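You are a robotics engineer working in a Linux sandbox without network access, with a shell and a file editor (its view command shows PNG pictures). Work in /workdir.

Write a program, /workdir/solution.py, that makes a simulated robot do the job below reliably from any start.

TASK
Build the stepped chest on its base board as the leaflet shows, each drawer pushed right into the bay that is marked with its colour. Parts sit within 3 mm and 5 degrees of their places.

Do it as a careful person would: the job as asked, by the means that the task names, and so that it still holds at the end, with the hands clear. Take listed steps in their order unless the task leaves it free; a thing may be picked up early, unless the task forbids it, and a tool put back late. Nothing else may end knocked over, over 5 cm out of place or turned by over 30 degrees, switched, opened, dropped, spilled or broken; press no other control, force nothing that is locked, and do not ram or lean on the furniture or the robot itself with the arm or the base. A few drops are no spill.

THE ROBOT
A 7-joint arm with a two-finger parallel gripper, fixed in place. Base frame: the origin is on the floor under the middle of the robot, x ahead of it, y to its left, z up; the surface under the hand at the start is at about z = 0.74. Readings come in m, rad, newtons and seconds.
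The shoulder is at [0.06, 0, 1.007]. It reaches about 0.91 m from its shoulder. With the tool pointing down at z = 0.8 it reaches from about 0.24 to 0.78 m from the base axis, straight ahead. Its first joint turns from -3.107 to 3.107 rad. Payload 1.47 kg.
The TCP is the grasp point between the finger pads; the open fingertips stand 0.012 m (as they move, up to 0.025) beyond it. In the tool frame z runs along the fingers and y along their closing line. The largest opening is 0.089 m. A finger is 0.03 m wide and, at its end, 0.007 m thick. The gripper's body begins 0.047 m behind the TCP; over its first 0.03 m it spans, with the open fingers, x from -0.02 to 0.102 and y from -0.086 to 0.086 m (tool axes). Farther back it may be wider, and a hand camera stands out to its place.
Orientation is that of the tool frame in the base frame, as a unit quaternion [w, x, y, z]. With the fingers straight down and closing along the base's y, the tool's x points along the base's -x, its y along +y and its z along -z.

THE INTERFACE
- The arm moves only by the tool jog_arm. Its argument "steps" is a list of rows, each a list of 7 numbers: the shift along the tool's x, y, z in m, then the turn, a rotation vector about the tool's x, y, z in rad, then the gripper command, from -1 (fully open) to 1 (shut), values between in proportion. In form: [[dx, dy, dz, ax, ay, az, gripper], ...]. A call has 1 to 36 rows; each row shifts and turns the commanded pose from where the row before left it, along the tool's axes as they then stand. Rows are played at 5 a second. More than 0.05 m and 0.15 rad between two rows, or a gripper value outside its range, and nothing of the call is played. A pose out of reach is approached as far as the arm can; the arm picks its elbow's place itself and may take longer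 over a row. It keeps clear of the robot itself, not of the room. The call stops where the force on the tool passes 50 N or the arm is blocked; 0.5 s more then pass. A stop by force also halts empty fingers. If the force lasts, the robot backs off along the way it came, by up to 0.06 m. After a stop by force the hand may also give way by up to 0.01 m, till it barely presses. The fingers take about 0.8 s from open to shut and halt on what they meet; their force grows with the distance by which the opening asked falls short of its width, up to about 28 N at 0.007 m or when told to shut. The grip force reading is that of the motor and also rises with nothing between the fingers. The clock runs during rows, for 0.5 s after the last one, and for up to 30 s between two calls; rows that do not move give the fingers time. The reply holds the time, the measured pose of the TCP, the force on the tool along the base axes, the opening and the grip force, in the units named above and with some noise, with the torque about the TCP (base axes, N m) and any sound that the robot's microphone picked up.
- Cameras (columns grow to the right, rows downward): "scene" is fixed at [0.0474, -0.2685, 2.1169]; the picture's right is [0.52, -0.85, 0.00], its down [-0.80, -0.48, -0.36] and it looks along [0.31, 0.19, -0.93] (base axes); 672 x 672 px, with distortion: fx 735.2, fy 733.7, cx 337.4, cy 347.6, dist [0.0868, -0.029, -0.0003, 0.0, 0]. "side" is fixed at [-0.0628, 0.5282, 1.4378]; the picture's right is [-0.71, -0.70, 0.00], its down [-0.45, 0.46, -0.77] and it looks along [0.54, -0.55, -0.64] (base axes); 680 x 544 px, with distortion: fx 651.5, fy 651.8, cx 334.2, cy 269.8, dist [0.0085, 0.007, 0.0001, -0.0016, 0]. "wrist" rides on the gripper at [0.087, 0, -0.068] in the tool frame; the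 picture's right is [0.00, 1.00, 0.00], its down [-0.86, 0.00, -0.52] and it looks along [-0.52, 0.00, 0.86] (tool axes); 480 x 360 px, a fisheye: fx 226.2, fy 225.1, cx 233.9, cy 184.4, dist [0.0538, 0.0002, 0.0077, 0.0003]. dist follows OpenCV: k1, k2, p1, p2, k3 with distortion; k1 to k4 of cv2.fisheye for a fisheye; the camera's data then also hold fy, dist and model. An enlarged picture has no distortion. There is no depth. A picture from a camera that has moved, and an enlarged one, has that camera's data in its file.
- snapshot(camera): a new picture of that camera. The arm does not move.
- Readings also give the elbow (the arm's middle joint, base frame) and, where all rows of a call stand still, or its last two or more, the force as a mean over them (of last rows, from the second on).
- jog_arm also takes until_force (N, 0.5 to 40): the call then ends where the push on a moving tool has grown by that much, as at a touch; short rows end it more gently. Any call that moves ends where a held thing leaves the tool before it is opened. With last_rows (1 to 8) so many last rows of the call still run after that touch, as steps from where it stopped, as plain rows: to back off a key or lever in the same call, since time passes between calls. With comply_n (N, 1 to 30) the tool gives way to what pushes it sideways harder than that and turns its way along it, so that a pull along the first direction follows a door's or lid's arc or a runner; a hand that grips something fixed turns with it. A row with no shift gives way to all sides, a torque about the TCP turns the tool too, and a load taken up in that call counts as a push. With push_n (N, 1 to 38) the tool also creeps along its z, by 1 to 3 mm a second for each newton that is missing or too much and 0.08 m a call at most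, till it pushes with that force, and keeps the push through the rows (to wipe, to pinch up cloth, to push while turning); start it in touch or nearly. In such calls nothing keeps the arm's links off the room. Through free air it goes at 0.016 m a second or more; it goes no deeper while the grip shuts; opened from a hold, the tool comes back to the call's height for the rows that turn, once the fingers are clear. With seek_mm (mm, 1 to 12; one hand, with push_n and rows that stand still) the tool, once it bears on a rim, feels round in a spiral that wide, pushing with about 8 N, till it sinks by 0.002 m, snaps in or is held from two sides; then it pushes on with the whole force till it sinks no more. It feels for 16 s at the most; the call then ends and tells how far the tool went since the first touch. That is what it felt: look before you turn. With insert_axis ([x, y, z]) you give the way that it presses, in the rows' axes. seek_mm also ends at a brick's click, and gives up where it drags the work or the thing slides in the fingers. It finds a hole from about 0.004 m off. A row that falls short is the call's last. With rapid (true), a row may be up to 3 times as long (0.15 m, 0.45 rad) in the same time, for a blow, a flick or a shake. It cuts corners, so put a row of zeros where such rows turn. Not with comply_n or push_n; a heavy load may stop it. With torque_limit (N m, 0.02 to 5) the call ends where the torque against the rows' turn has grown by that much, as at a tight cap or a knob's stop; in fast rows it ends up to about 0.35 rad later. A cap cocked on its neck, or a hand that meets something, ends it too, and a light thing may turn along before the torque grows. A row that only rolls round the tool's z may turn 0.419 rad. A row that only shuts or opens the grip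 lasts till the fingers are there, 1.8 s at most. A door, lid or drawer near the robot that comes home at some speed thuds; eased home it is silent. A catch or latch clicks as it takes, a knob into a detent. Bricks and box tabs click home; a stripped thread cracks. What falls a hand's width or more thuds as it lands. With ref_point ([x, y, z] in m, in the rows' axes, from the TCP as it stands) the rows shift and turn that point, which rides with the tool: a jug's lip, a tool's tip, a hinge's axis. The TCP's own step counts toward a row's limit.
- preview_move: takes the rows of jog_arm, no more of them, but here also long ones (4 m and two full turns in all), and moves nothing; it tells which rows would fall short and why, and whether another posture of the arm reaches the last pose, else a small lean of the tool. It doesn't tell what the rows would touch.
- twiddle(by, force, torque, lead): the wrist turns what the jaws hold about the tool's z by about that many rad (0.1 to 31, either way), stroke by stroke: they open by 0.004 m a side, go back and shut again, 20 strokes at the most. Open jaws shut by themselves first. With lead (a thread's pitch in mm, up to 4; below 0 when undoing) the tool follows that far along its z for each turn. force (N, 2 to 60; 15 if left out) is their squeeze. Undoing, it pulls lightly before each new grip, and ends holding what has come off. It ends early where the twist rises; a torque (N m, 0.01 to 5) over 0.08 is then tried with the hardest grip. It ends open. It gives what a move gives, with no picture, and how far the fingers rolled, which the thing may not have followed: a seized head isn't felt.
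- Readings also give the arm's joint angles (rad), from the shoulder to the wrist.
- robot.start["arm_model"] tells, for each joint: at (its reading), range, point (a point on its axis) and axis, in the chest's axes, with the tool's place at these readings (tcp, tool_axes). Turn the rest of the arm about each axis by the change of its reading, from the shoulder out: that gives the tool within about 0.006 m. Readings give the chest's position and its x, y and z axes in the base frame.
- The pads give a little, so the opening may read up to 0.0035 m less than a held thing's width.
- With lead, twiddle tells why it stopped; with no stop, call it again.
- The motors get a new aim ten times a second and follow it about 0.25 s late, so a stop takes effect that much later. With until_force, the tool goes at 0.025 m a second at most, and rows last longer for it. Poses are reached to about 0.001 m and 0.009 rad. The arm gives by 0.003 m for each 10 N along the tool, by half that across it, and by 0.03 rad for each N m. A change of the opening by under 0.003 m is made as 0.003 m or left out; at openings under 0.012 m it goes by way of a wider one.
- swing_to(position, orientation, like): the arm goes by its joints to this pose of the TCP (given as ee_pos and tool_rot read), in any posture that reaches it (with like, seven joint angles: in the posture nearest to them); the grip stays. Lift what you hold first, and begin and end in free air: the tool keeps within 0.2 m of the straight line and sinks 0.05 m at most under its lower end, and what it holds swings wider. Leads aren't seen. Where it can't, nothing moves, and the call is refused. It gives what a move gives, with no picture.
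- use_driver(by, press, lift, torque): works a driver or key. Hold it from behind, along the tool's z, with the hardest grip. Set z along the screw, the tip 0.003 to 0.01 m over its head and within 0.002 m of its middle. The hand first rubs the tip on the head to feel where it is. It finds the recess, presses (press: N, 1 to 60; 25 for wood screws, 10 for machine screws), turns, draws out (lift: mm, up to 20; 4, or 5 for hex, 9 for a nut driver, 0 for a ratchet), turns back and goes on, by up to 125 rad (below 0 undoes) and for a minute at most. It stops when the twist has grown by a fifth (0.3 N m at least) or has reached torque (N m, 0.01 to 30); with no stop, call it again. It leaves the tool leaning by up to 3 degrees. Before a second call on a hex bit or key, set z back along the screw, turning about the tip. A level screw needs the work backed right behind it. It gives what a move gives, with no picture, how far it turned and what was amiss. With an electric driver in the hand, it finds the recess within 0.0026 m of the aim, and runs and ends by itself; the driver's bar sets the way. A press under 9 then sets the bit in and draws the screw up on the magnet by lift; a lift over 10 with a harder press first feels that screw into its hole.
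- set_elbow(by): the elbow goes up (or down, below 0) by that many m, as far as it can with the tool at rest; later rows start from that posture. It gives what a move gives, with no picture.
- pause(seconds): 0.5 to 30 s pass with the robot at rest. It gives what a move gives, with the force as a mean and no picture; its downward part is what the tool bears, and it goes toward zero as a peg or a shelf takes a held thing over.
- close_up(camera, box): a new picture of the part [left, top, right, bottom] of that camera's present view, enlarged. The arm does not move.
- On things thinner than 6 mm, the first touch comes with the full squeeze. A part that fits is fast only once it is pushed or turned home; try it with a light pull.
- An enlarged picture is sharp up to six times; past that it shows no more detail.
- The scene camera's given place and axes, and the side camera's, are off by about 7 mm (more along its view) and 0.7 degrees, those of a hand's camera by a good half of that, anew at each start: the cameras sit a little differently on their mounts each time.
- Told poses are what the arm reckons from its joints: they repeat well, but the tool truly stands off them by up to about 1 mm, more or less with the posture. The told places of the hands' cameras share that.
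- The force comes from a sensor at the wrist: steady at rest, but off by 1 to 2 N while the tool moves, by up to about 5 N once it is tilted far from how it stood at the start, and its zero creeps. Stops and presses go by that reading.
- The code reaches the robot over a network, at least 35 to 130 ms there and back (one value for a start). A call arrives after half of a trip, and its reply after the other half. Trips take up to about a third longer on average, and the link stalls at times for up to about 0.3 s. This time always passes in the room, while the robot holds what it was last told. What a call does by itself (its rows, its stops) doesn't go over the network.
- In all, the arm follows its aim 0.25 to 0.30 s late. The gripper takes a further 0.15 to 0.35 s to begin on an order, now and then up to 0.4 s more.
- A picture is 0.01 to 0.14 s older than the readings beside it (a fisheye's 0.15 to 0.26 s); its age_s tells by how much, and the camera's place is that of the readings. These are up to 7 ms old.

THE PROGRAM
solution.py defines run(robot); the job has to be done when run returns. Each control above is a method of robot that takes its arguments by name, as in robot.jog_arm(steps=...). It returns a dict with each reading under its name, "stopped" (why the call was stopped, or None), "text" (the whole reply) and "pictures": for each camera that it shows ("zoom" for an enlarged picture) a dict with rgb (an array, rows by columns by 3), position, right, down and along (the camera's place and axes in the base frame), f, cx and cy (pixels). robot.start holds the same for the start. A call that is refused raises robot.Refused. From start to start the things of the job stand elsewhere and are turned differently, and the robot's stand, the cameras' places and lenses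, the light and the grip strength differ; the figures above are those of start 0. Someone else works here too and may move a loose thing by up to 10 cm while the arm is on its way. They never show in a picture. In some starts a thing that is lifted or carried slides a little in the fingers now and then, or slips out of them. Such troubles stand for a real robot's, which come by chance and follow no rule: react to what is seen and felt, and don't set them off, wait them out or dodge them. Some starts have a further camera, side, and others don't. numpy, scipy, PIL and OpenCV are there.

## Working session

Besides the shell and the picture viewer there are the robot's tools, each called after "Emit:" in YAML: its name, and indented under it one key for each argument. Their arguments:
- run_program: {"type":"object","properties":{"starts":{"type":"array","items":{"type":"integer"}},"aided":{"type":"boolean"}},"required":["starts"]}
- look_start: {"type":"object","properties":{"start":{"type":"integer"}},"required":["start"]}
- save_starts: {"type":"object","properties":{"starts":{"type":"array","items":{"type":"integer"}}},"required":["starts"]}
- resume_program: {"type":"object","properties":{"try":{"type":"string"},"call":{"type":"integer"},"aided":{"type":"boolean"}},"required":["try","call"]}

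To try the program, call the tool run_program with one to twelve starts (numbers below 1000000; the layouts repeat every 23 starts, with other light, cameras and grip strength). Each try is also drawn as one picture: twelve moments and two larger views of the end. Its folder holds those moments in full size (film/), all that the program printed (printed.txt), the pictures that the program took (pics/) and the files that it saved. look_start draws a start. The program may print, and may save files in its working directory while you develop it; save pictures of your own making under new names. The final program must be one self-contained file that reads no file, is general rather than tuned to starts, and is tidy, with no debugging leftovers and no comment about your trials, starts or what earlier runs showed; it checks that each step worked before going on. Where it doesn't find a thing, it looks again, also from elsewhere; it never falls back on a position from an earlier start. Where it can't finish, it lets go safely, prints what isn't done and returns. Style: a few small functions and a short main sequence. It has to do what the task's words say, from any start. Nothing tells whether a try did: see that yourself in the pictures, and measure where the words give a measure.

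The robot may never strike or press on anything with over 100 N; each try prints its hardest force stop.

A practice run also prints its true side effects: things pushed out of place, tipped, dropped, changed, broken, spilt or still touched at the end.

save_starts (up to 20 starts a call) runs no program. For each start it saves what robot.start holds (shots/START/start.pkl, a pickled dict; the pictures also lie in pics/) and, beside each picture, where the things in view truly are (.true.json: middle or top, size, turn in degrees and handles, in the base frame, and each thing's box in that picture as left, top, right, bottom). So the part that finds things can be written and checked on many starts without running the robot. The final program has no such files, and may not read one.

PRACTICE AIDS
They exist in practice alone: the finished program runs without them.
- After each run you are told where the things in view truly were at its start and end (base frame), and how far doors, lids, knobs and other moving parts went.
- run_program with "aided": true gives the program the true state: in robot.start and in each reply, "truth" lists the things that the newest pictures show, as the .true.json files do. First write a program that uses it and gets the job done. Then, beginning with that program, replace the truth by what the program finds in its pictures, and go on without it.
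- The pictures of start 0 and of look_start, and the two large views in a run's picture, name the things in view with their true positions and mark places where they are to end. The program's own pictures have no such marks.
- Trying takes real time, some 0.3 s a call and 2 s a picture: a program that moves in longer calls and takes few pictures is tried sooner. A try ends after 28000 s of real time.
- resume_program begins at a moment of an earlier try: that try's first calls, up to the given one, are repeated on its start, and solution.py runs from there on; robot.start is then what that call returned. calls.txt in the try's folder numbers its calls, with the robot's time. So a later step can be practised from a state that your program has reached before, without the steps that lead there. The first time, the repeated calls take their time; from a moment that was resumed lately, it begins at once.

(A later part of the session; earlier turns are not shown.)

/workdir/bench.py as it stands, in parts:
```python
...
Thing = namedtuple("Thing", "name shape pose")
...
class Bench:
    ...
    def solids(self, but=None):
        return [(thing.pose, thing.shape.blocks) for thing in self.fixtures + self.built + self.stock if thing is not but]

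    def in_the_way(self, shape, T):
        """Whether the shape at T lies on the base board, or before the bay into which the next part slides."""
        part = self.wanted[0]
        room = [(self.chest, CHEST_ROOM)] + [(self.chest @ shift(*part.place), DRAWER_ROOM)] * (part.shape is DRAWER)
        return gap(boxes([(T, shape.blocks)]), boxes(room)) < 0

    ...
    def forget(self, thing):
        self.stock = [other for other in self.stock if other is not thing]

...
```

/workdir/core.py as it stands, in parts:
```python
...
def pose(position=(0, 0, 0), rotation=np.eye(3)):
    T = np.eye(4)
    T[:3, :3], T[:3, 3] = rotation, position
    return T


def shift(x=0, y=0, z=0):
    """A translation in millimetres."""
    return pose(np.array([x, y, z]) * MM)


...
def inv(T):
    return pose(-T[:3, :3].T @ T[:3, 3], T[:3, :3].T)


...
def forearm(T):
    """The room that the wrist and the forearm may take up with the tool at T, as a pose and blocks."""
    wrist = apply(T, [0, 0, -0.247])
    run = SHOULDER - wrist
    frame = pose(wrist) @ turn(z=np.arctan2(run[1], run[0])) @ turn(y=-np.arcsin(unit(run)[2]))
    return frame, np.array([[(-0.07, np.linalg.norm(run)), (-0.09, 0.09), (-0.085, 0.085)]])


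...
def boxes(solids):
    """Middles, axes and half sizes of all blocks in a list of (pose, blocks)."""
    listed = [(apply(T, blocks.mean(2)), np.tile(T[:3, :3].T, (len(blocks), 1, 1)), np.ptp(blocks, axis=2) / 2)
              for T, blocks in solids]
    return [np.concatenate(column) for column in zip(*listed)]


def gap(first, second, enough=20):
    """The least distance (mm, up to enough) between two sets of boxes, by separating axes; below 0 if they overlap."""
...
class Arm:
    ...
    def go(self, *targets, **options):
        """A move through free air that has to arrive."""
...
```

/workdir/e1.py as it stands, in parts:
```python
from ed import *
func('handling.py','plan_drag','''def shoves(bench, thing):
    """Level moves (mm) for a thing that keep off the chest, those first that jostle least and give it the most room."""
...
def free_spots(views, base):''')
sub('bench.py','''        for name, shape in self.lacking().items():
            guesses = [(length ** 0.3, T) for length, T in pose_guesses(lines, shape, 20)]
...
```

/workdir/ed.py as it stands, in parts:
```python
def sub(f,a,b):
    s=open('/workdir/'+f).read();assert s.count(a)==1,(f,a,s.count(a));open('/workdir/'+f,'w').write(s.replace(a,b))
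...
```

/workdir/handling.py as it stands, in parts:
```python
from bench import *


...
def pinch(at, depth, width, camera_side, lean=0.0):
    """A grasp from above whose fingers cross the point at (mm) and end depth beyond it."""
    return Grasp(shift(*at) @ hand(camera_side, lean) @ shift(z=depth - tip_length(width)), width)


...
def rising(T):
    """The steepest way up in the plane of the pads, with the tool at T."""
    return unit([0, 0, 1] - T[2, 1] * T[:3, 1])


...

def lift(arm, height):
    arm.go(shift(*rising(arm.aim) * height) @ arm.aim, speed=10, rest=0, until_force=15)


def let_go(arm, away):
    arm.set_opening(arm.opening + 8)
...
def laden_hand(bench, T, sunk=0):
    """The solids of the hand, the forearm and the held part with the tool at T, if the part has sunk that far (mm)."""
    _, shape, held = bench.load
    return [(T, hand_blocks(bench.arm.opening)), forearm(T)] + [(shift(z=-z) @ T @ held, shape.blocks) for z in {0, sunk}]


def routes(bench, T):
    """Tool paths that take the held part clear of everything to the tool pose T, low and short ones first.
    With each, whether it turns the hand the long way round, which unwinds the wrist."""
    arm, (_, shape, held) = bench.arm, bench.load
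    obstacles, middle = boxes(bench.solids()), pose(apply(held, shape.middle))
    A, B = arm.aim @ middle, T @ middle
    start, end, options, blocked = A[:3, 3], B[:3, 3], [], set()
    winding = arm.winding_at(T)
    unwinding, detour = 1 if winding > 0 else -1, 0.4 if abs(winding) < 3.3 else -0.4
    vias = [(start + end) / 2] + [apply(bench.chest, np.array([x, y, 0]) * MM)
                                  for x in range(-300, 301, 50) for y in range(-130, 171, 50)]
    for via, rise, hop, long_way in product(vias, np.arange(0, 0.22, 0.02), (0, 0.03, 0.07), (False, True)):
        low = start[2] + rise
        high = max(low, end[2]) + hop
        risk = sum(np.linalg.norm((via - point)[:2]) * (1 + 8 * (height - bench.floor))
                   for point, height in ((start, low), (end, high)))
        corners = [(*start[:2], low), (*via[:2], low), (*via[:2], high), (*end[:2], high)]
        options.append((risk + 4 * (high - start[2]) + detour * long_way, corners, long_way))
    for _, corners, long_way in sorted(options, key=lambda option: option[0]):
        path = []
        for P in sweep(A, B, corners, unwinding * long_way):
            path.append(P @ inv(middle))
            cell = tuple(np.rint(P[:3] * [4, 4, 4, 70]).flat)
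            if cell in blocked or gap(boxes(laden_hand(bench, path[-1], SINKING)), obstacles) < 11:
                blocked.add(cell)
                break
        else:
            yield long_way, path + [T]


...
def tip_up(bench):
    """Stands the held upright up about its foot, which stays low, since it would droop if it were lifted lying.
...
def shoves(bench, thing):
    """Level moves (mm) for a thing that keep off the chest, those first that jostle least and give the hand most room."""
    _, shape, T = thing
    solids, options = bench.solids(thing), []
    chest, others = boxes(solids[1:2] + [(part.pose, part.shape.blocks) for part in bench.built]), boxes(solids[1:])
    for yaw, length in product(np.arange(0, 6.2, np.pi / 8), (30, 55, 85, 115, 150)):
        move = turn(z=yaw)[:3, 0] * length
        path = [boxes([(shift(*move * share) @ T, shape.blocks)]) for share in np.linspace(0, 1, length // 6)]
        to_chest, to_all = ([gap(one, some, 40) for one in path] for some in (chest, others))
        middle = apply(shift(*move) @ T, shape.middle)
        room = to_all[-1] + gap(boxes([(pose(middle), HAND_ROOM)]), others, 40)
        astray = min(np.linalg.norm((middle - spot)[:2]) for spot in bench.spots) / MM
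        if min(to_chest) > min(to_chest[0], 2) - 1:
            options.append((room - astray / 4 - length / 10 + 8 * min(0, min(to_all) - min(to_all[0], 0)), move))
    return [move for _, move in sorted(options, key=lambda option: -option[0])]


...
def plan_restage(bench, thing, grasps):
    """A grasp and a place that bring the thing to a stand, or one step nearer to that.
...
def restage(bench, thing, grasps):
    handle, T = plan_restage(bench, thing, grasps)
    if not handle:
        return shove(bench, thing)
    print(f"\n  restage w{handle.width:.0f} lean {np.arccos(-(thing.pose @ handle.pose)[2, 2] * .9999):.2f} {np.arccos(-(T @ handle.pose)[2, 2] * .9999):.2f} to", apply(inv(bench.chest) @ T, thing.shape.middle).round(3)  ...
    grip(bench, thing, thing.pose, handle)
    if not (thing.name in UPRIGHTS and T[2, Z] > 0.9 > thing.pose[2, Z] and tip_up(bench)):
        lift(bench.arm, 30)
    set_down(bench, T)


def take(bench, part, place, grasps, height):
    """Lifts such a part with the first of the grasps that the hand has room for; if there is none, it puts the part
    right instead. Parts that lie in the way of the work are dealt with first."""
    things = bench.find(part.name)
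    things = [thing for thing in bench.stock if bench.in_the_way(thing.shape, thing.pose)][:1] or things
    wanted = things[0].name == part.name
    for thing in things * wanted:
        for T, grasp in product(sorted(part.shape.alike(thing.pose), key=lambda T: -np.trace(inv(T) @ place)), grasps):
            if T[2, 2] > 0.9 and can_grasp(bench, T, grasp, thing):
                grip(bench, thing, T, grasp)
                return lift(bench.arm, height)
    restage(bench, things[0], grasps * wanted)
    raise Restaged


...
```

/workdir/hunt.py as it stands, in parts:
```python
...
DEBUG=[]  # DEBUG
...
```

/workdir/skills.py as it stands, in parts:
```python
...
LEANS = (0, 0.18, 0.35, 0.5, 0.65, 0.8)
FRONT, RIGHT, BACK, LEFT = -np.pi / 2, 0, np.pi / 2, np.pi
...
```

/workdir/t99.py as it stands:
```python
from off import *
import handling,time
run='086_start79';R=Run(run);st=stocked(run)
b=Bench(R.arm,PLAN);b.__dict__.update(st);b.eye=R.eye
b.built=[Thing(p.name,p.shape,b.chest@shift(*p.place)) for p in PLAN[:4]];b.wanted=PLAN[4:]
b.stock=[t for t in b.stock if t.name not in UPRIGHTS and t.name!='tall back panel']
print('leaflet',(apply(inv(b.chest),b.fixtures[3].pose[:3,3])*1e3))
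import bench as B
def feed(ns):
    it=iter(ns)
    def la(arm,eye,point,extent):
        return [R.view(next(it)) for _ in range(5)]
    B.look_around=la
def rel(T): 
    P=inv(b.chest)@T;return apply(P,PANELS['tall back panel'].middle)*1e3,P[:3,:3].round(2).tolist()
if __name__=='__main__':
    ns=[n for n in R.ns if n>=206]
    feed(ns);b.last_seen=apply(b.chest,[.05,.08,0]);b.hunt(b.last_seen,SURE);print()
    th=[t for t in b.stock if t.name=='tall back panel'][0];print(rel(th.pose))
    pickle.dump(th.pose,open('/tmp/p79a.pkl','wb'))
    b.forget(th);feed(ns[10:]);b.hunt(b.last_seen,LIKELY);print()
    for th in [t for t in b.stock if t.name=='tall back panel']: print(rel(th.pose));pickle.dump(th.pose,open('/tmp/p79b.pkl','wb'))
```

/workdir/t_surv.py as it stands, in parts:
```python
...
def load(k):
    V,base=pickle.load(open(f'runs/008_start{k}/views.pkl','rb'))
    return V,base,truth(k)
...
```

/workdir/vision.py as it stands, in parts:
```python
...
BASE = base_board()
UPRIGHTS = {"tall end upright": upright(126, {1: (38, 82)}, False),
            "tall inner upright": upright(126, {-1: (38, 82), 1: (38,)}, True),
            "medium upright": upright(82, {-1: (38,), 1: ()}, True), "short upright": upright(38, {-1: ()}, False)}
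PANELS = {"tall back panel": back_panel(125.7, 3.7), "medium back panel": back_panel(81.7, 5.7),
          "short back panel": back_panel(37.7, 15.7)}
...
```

View /tmp/m.png

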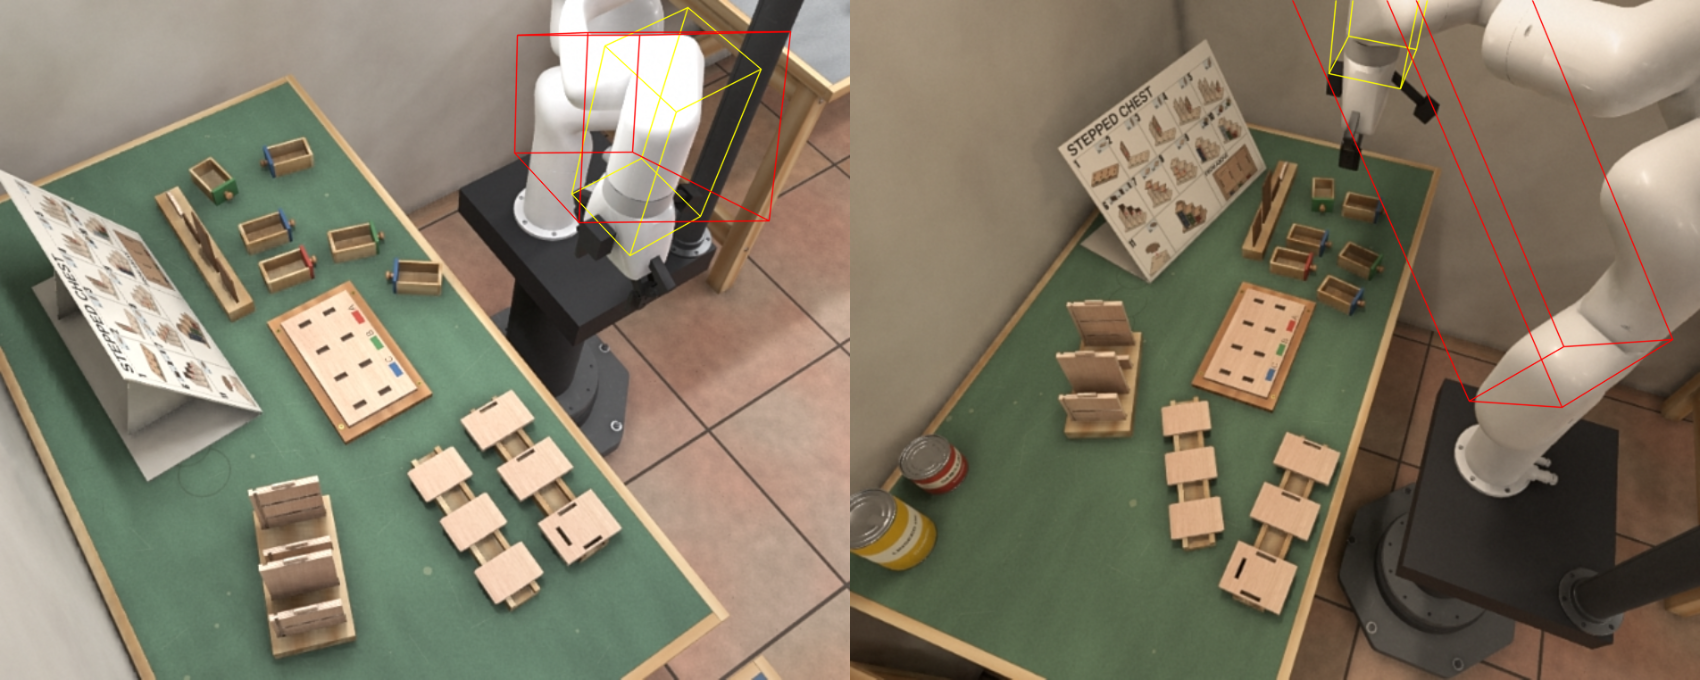

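```bash
cd /workdir; mkdir -p old8; cp core.py vision.py hunt.py bench.py handling.py skills.py old8/; python3 - <<'E'
from ed import *
sub('core.py','[[(-0.07, np.linalg.norm(run)), (-0.09, 0.09)','[[(-0.02, np.linalg.norm(run)), (-0.09, 0.09)')
sub('handling.py','from bench import *\n','from heapq import heappop, heappush\nfrom bench import *\n')
sub('handling.py','''def lift(arm, height):
    arm.go(shift(*rising(arm.aim) * height) @ arm.aim, speed=10, rest=0, until_force=15)


''','')
sub('handling.py','''def routes(bench, T):''','''def way_out(bench):
    """Tool poses, in small steps that keep off everything, to where the held part can rise well clear of the chest.
    A part that is caught, or that stands in a socket, stays where it is."""
    arm, (_, shape, held) = bench.arm, bench.load
    everything, chest = boxes(bench.solids()), boxes(bench.carcass())

    def tool(cell):
        return shift(*bench.chest[:3, :3] @ cell * 4) @ arm.aim
    queue, seen = [(0, [(0, 0, 0)])], {(0, 0, 0)}
    least = min(gap(boxes(laden_hand(bench, arm.aim)), everything), 0) - 0.5
    while queue and least > -5 and len(seen) < 6000:
        cost, cells = heappop(queue)
        if gap(boxes([(shift(z=z) @ tool(cells[-1]) @ held, shape.blocks) for z in range(12, 160, 8)]), chest) > 8:
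            if len(cells) > 1: print("way", np.array(cells[-1]) * 4, len(cells), len(seen), f"{least:.1f}", end=" ")  # DEBUG
            return [tool(cell) for cell in cells]
        for step in product((-1, 0, 1), (-1, 0, 1), (0, 1)):
            cell = tuple(np.add(cells[-1], step))
            if cell not in seen:
                seen.add(cell)
                room = gap(boxes(laden_hand(bench, tool(cell))), everything, 8)
                if room > least:
                    heappush(queue, (cost + np.linalg.norm(step) * (1 + 10 / (room - least + 0.5)), cells + [cell]))
    print("no way", len(seen), f"{least:.1f}", end=" ")  # DEBUG
    return [arm.aim]


def lift(bench, height):
    path = way_out(bench)
    bench.arm.go(*path[1:], shift(z=height) @ path[-1], speed=10, rest=0, until_force=15)


def routes(bench, T):''')
sub('handling.py','''    if not (thing.name in UPRIGHTS and T[2, Z] > 0.9 > thing.pose[2, Z] and tip_up(bench)):
        lift(bench.arm, 30)
''','''    tipped = thing.name in UPRIGHTS and T[2, Z] > 0.9 > thing.pose[2, Z] and tip_up(bench)
    lift(bench, 10 if tipped else 30)
''')
sub('handling.py','return lift(bench.arm, height)','return lift(bench, height)')
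sub('handling.py','chest, others = boxes(solids[1:2] + [(part.pose, part.shape.blocks) for part in bench.built]), boxes(solids[1:])','chest, others = boxes(bench.carcass()), boxes(solids[1:])')
sub('bench.py','''    def in_the_way(self, shape, T):''','''    def carcass(self):
        """The solids of the base board and of all that is built on it."""
        return [(self.chest, BASE.blocks)] + [(thing.pose, thing.shape.blocks) for thing in self.built]

    def in_the_way(self, shape, T):''')
E
cat > t101.py <<'E'
from t99 import *
name='tall back panel';shape=PANELS[name]
for f in ('a','b'):
    th=Thing(name,shape,pickle.load(open(f'/tmp/p79{f}.pkl','rb')));b.stock=[th]+[t for t in b.stock if t.name!=name]
    t=time.time();g,T=plan_restage(b,th,[pinch((2, 0, shape.size[2]), 16, 4, RIGHT, lean) for lean in LEANS]);print(f,time.time()-t,g and rel(T))
    b.forget(th);b.arm.aim=b.arm.pose=th.pose@g.pose;b.arm.opening=g.width;b.load=th._replace(pose=inv(g.pose))
    t=time.time();p=way_out(b);print(time.time()-t)
    for P in p: print(((P-p[0])[:3,3]@b.chest[:3,:3]*1e3).round(),round(gap(boxes(laden_hand(b,P)),boxes(b.solids())),1),end=' ')
    print()
E
time python3 t101.py; cat build.py
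```

```text
leaflet [198.1 162.  -18. ]
a 5.811502695083618 (array([-220. ,   70. ,    4.7]), [[0.14, -0.13, 0.98], [-0.91, -0.4, 0.08], [0.38, -0.91, -0.17]])
way [12  0 28] 8 251 -1.8 0.1061859130859375
[0. 0. 0.] -1.3 [0. 0. 4.] -1.3 [0. 0. 8.] -1.2 [ 0.  0. 12.] -1.1 [ 0.  0. 16.] -0.8 [ 4.  0. 20.] -0.6 [ 8. -0. 24.] 3.2 [12.  0. 28.] 5.6 
b 4.612581491470337 (array([-220.,   70.,  -16.]), [[-0.0, -0.0, -1.0], [1.0, -0.0, -0.0], [0.0, -1.0, 0.0]])
way [12  4 24] 7 175 -1.4 0.07659602165222168
[0. 0. 0.] -0.9 [0. 0. 4.] -0.9 [0. 0. 8.] -0.9 [ 0.  0. 12.] -0.9 [ 4.  4. 16.] 0.7 [ 8.  4. 20.] 2.7 [12.  4. 24.] 4.8 
"""concatenates the modules into final.py"""
import re
head,body=[],[]
for m in 'core vision hunt bench handling skills'.split():
    for l in open(f'/workdir/{m}.py').read().split('\n'):
        if l.endswith('# DEBUG') or re.match(r'from \w+ import \*',l): continue
        (head if re.match(r'(from|import) |"""Builds',l) else body).append(l)
doc=head.pop(0)
names={}
for l in head:
    if l.startswith('from'): names.setdefault(l.split()[1],set()).update(l.split(' import ')[1].split(', '))
head=[l for l in head if not l.startswith('from')]+[f"from {m} import {', '.join(sorted(n))}" for m,n in names.items()]
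std=sorted(l for l in head if l.split()[1] in('collections','contextlib','itertools'))
rest=sorted((l for l in head if l not in std),key=lambda l:(l.startswith('from'),l))
t='\n'.join([doc,*std,'',*rest,*body]).rstrip()+'\n'
t=re.sub(r'\n{4,}','\n\n\n',t)
open('/workdir/final.py','w').write(t);compile(t,'final','exec');print(len(t.split('\n')),'lines')
real	0m11.156s
user	0m11.234s
sys	0m0.064s
```

```bash
cd /workdir; ls; wc -l core.py vision.py hunt.py bench.py handling.py skills.py; cat build.py mk.sh
```

```text
__pycache__
bench.py
build.py
core.py
dev.py
dev_drop.py
dev_main.py
devrun.py
e1.py
ed.py
fake.py
fallback_038.py
fallback_040.py
fallback_043.py
fallback_046.py
fallback_047.py
fallback_052.py
fallback_055.py
fallback_064.py
fallback_065.py
fallback_070.py
fallback_075.py
fallback_086.py
final.py
fixedcam.py
fronts.py
g_base.py
g_rest.py
g_up.py
handling.py
hunt.py
lg.py
lg2.py
lg3.py
lint.py
m0.png
m1.png
meas.py
mk.sh
mont.py
off.py
old
old2
old3
old4
old5
old6
old7
old8
p_base.pkl
p_up.pkl
pfit.py
pics
plot.py
probe1.py
probe2.py
runs
seq.py
shots
show.py
skills.py
solution.py
start0
t10.py
t100.py
t101.py
t11.py
t12.py
t13.py
t14.py
t15.py
t16.py
t17.py
t18.py
t19.py
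t2.py
t20.py
t21.py
t22.py
t23.py
t24.py
t25.py
t26.py
t27.py
t28.py
t29.py
t3.py
t30.py
t31.py
t32.py
t33.py
t4.py
t40.py
t41.py
t42.py
t43.py
t44.py
t5.py
t50.py
t51.py
t52.py
t53.py
t54.py
t55.py
t56.py
t57.py
t58.py
t59.py
t6.py
t60.py
t61.py
t62.py
t63.py
t64.py
t65.py
t66.py
t67.py
t68.py
t69.py
t7.py
t70.py
t71.py
t72.py
t73.py
t74.py
t75.py
t76.py
t77.py
t78.py
t79.py
t8.py
t80.py
t81.py
t82.py
t83.py
t84.py
t85.py
t86.py
t87.py
t88.py
t89.py
t9.py
t90.py
t91.py
t92.py
t93.py
t94.py
t95.py
t96.py
t97.py
t98.py
t99.py
t_surv.py
vision.py
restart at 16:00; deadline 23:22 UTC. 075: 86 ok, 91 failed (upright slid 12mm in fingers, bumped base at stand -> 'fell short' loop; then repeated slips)
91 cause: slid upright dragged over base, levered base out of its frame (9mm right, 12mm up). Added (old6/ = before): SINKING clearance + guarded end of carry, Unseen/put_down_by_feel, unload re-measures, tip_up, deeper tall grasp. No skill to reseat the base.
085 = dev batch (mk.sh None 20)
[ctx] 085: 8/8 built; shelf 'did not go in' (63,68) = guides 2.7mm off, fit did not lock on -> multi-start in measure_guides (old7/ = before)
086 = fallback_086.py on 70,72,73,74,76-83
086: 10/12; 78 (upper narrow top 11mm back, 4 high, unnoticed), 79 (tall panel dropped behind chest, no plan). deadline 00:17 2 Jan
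   407 core.py
   392 vision.py
   183 hunt.py
   263 bench.py
   572 handling.py
   277 skills.py
  2094 total
"""concatenates the modules into final.py"""
import re
head,body=[],[]
for m in 'core vision hunt bench handling skills'.split():
    for l in open(f'/workdir/{m}.py').read().split('\n'):
        if l.endswith('# DEBUG') or re.match(r'from \w+ import \*',l): continue
        (head if re.match(r'(from|import) |"""Builds',l) else body).append(l)
doc=head.pop(0)
names={}
for l in head:
    if l.startswith('from'): names.setdefault(l.split()[1],set()).update(l.split(' import ')[1].split(', '))
head=[l for l in head if not l.startswith('from')]+[f"from {m} import {', '.join(sorted(n))}" for m,n in names.items()]
std=sorted(l for l in head if l.split()[1] in('collections','contextlib','itertools'))
rest=sorted((l for l in head if l not in std),key=lambda l:(l.startswith('from'),l))
t='\n'.join([doc,*std,'',*rest,*body]).rstrip()+'\n'
t=re.sub(r'\n{4,}','\n\n\n',t)
open('/workdir/final.py','w').write(t);compile(t,'final','exec');print(len(t.split('\n')),'lines')
#!/bin/bash
# mk.sh RESUME UNTIL DROP
sed -e "s|^RESUME=.*|RESUME=$1|" -e "s|^UNTIL=.*|UNTIL=${2:-20}|" -e "s|^DROP=.*|DROP=${3:-{\}}|" /workdir/dev_main.py > /workdir/solution.py; grep -E '^(RESUME|UNTIL|DROP)' /workdir/solution.py | tr '\n' ' '
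```

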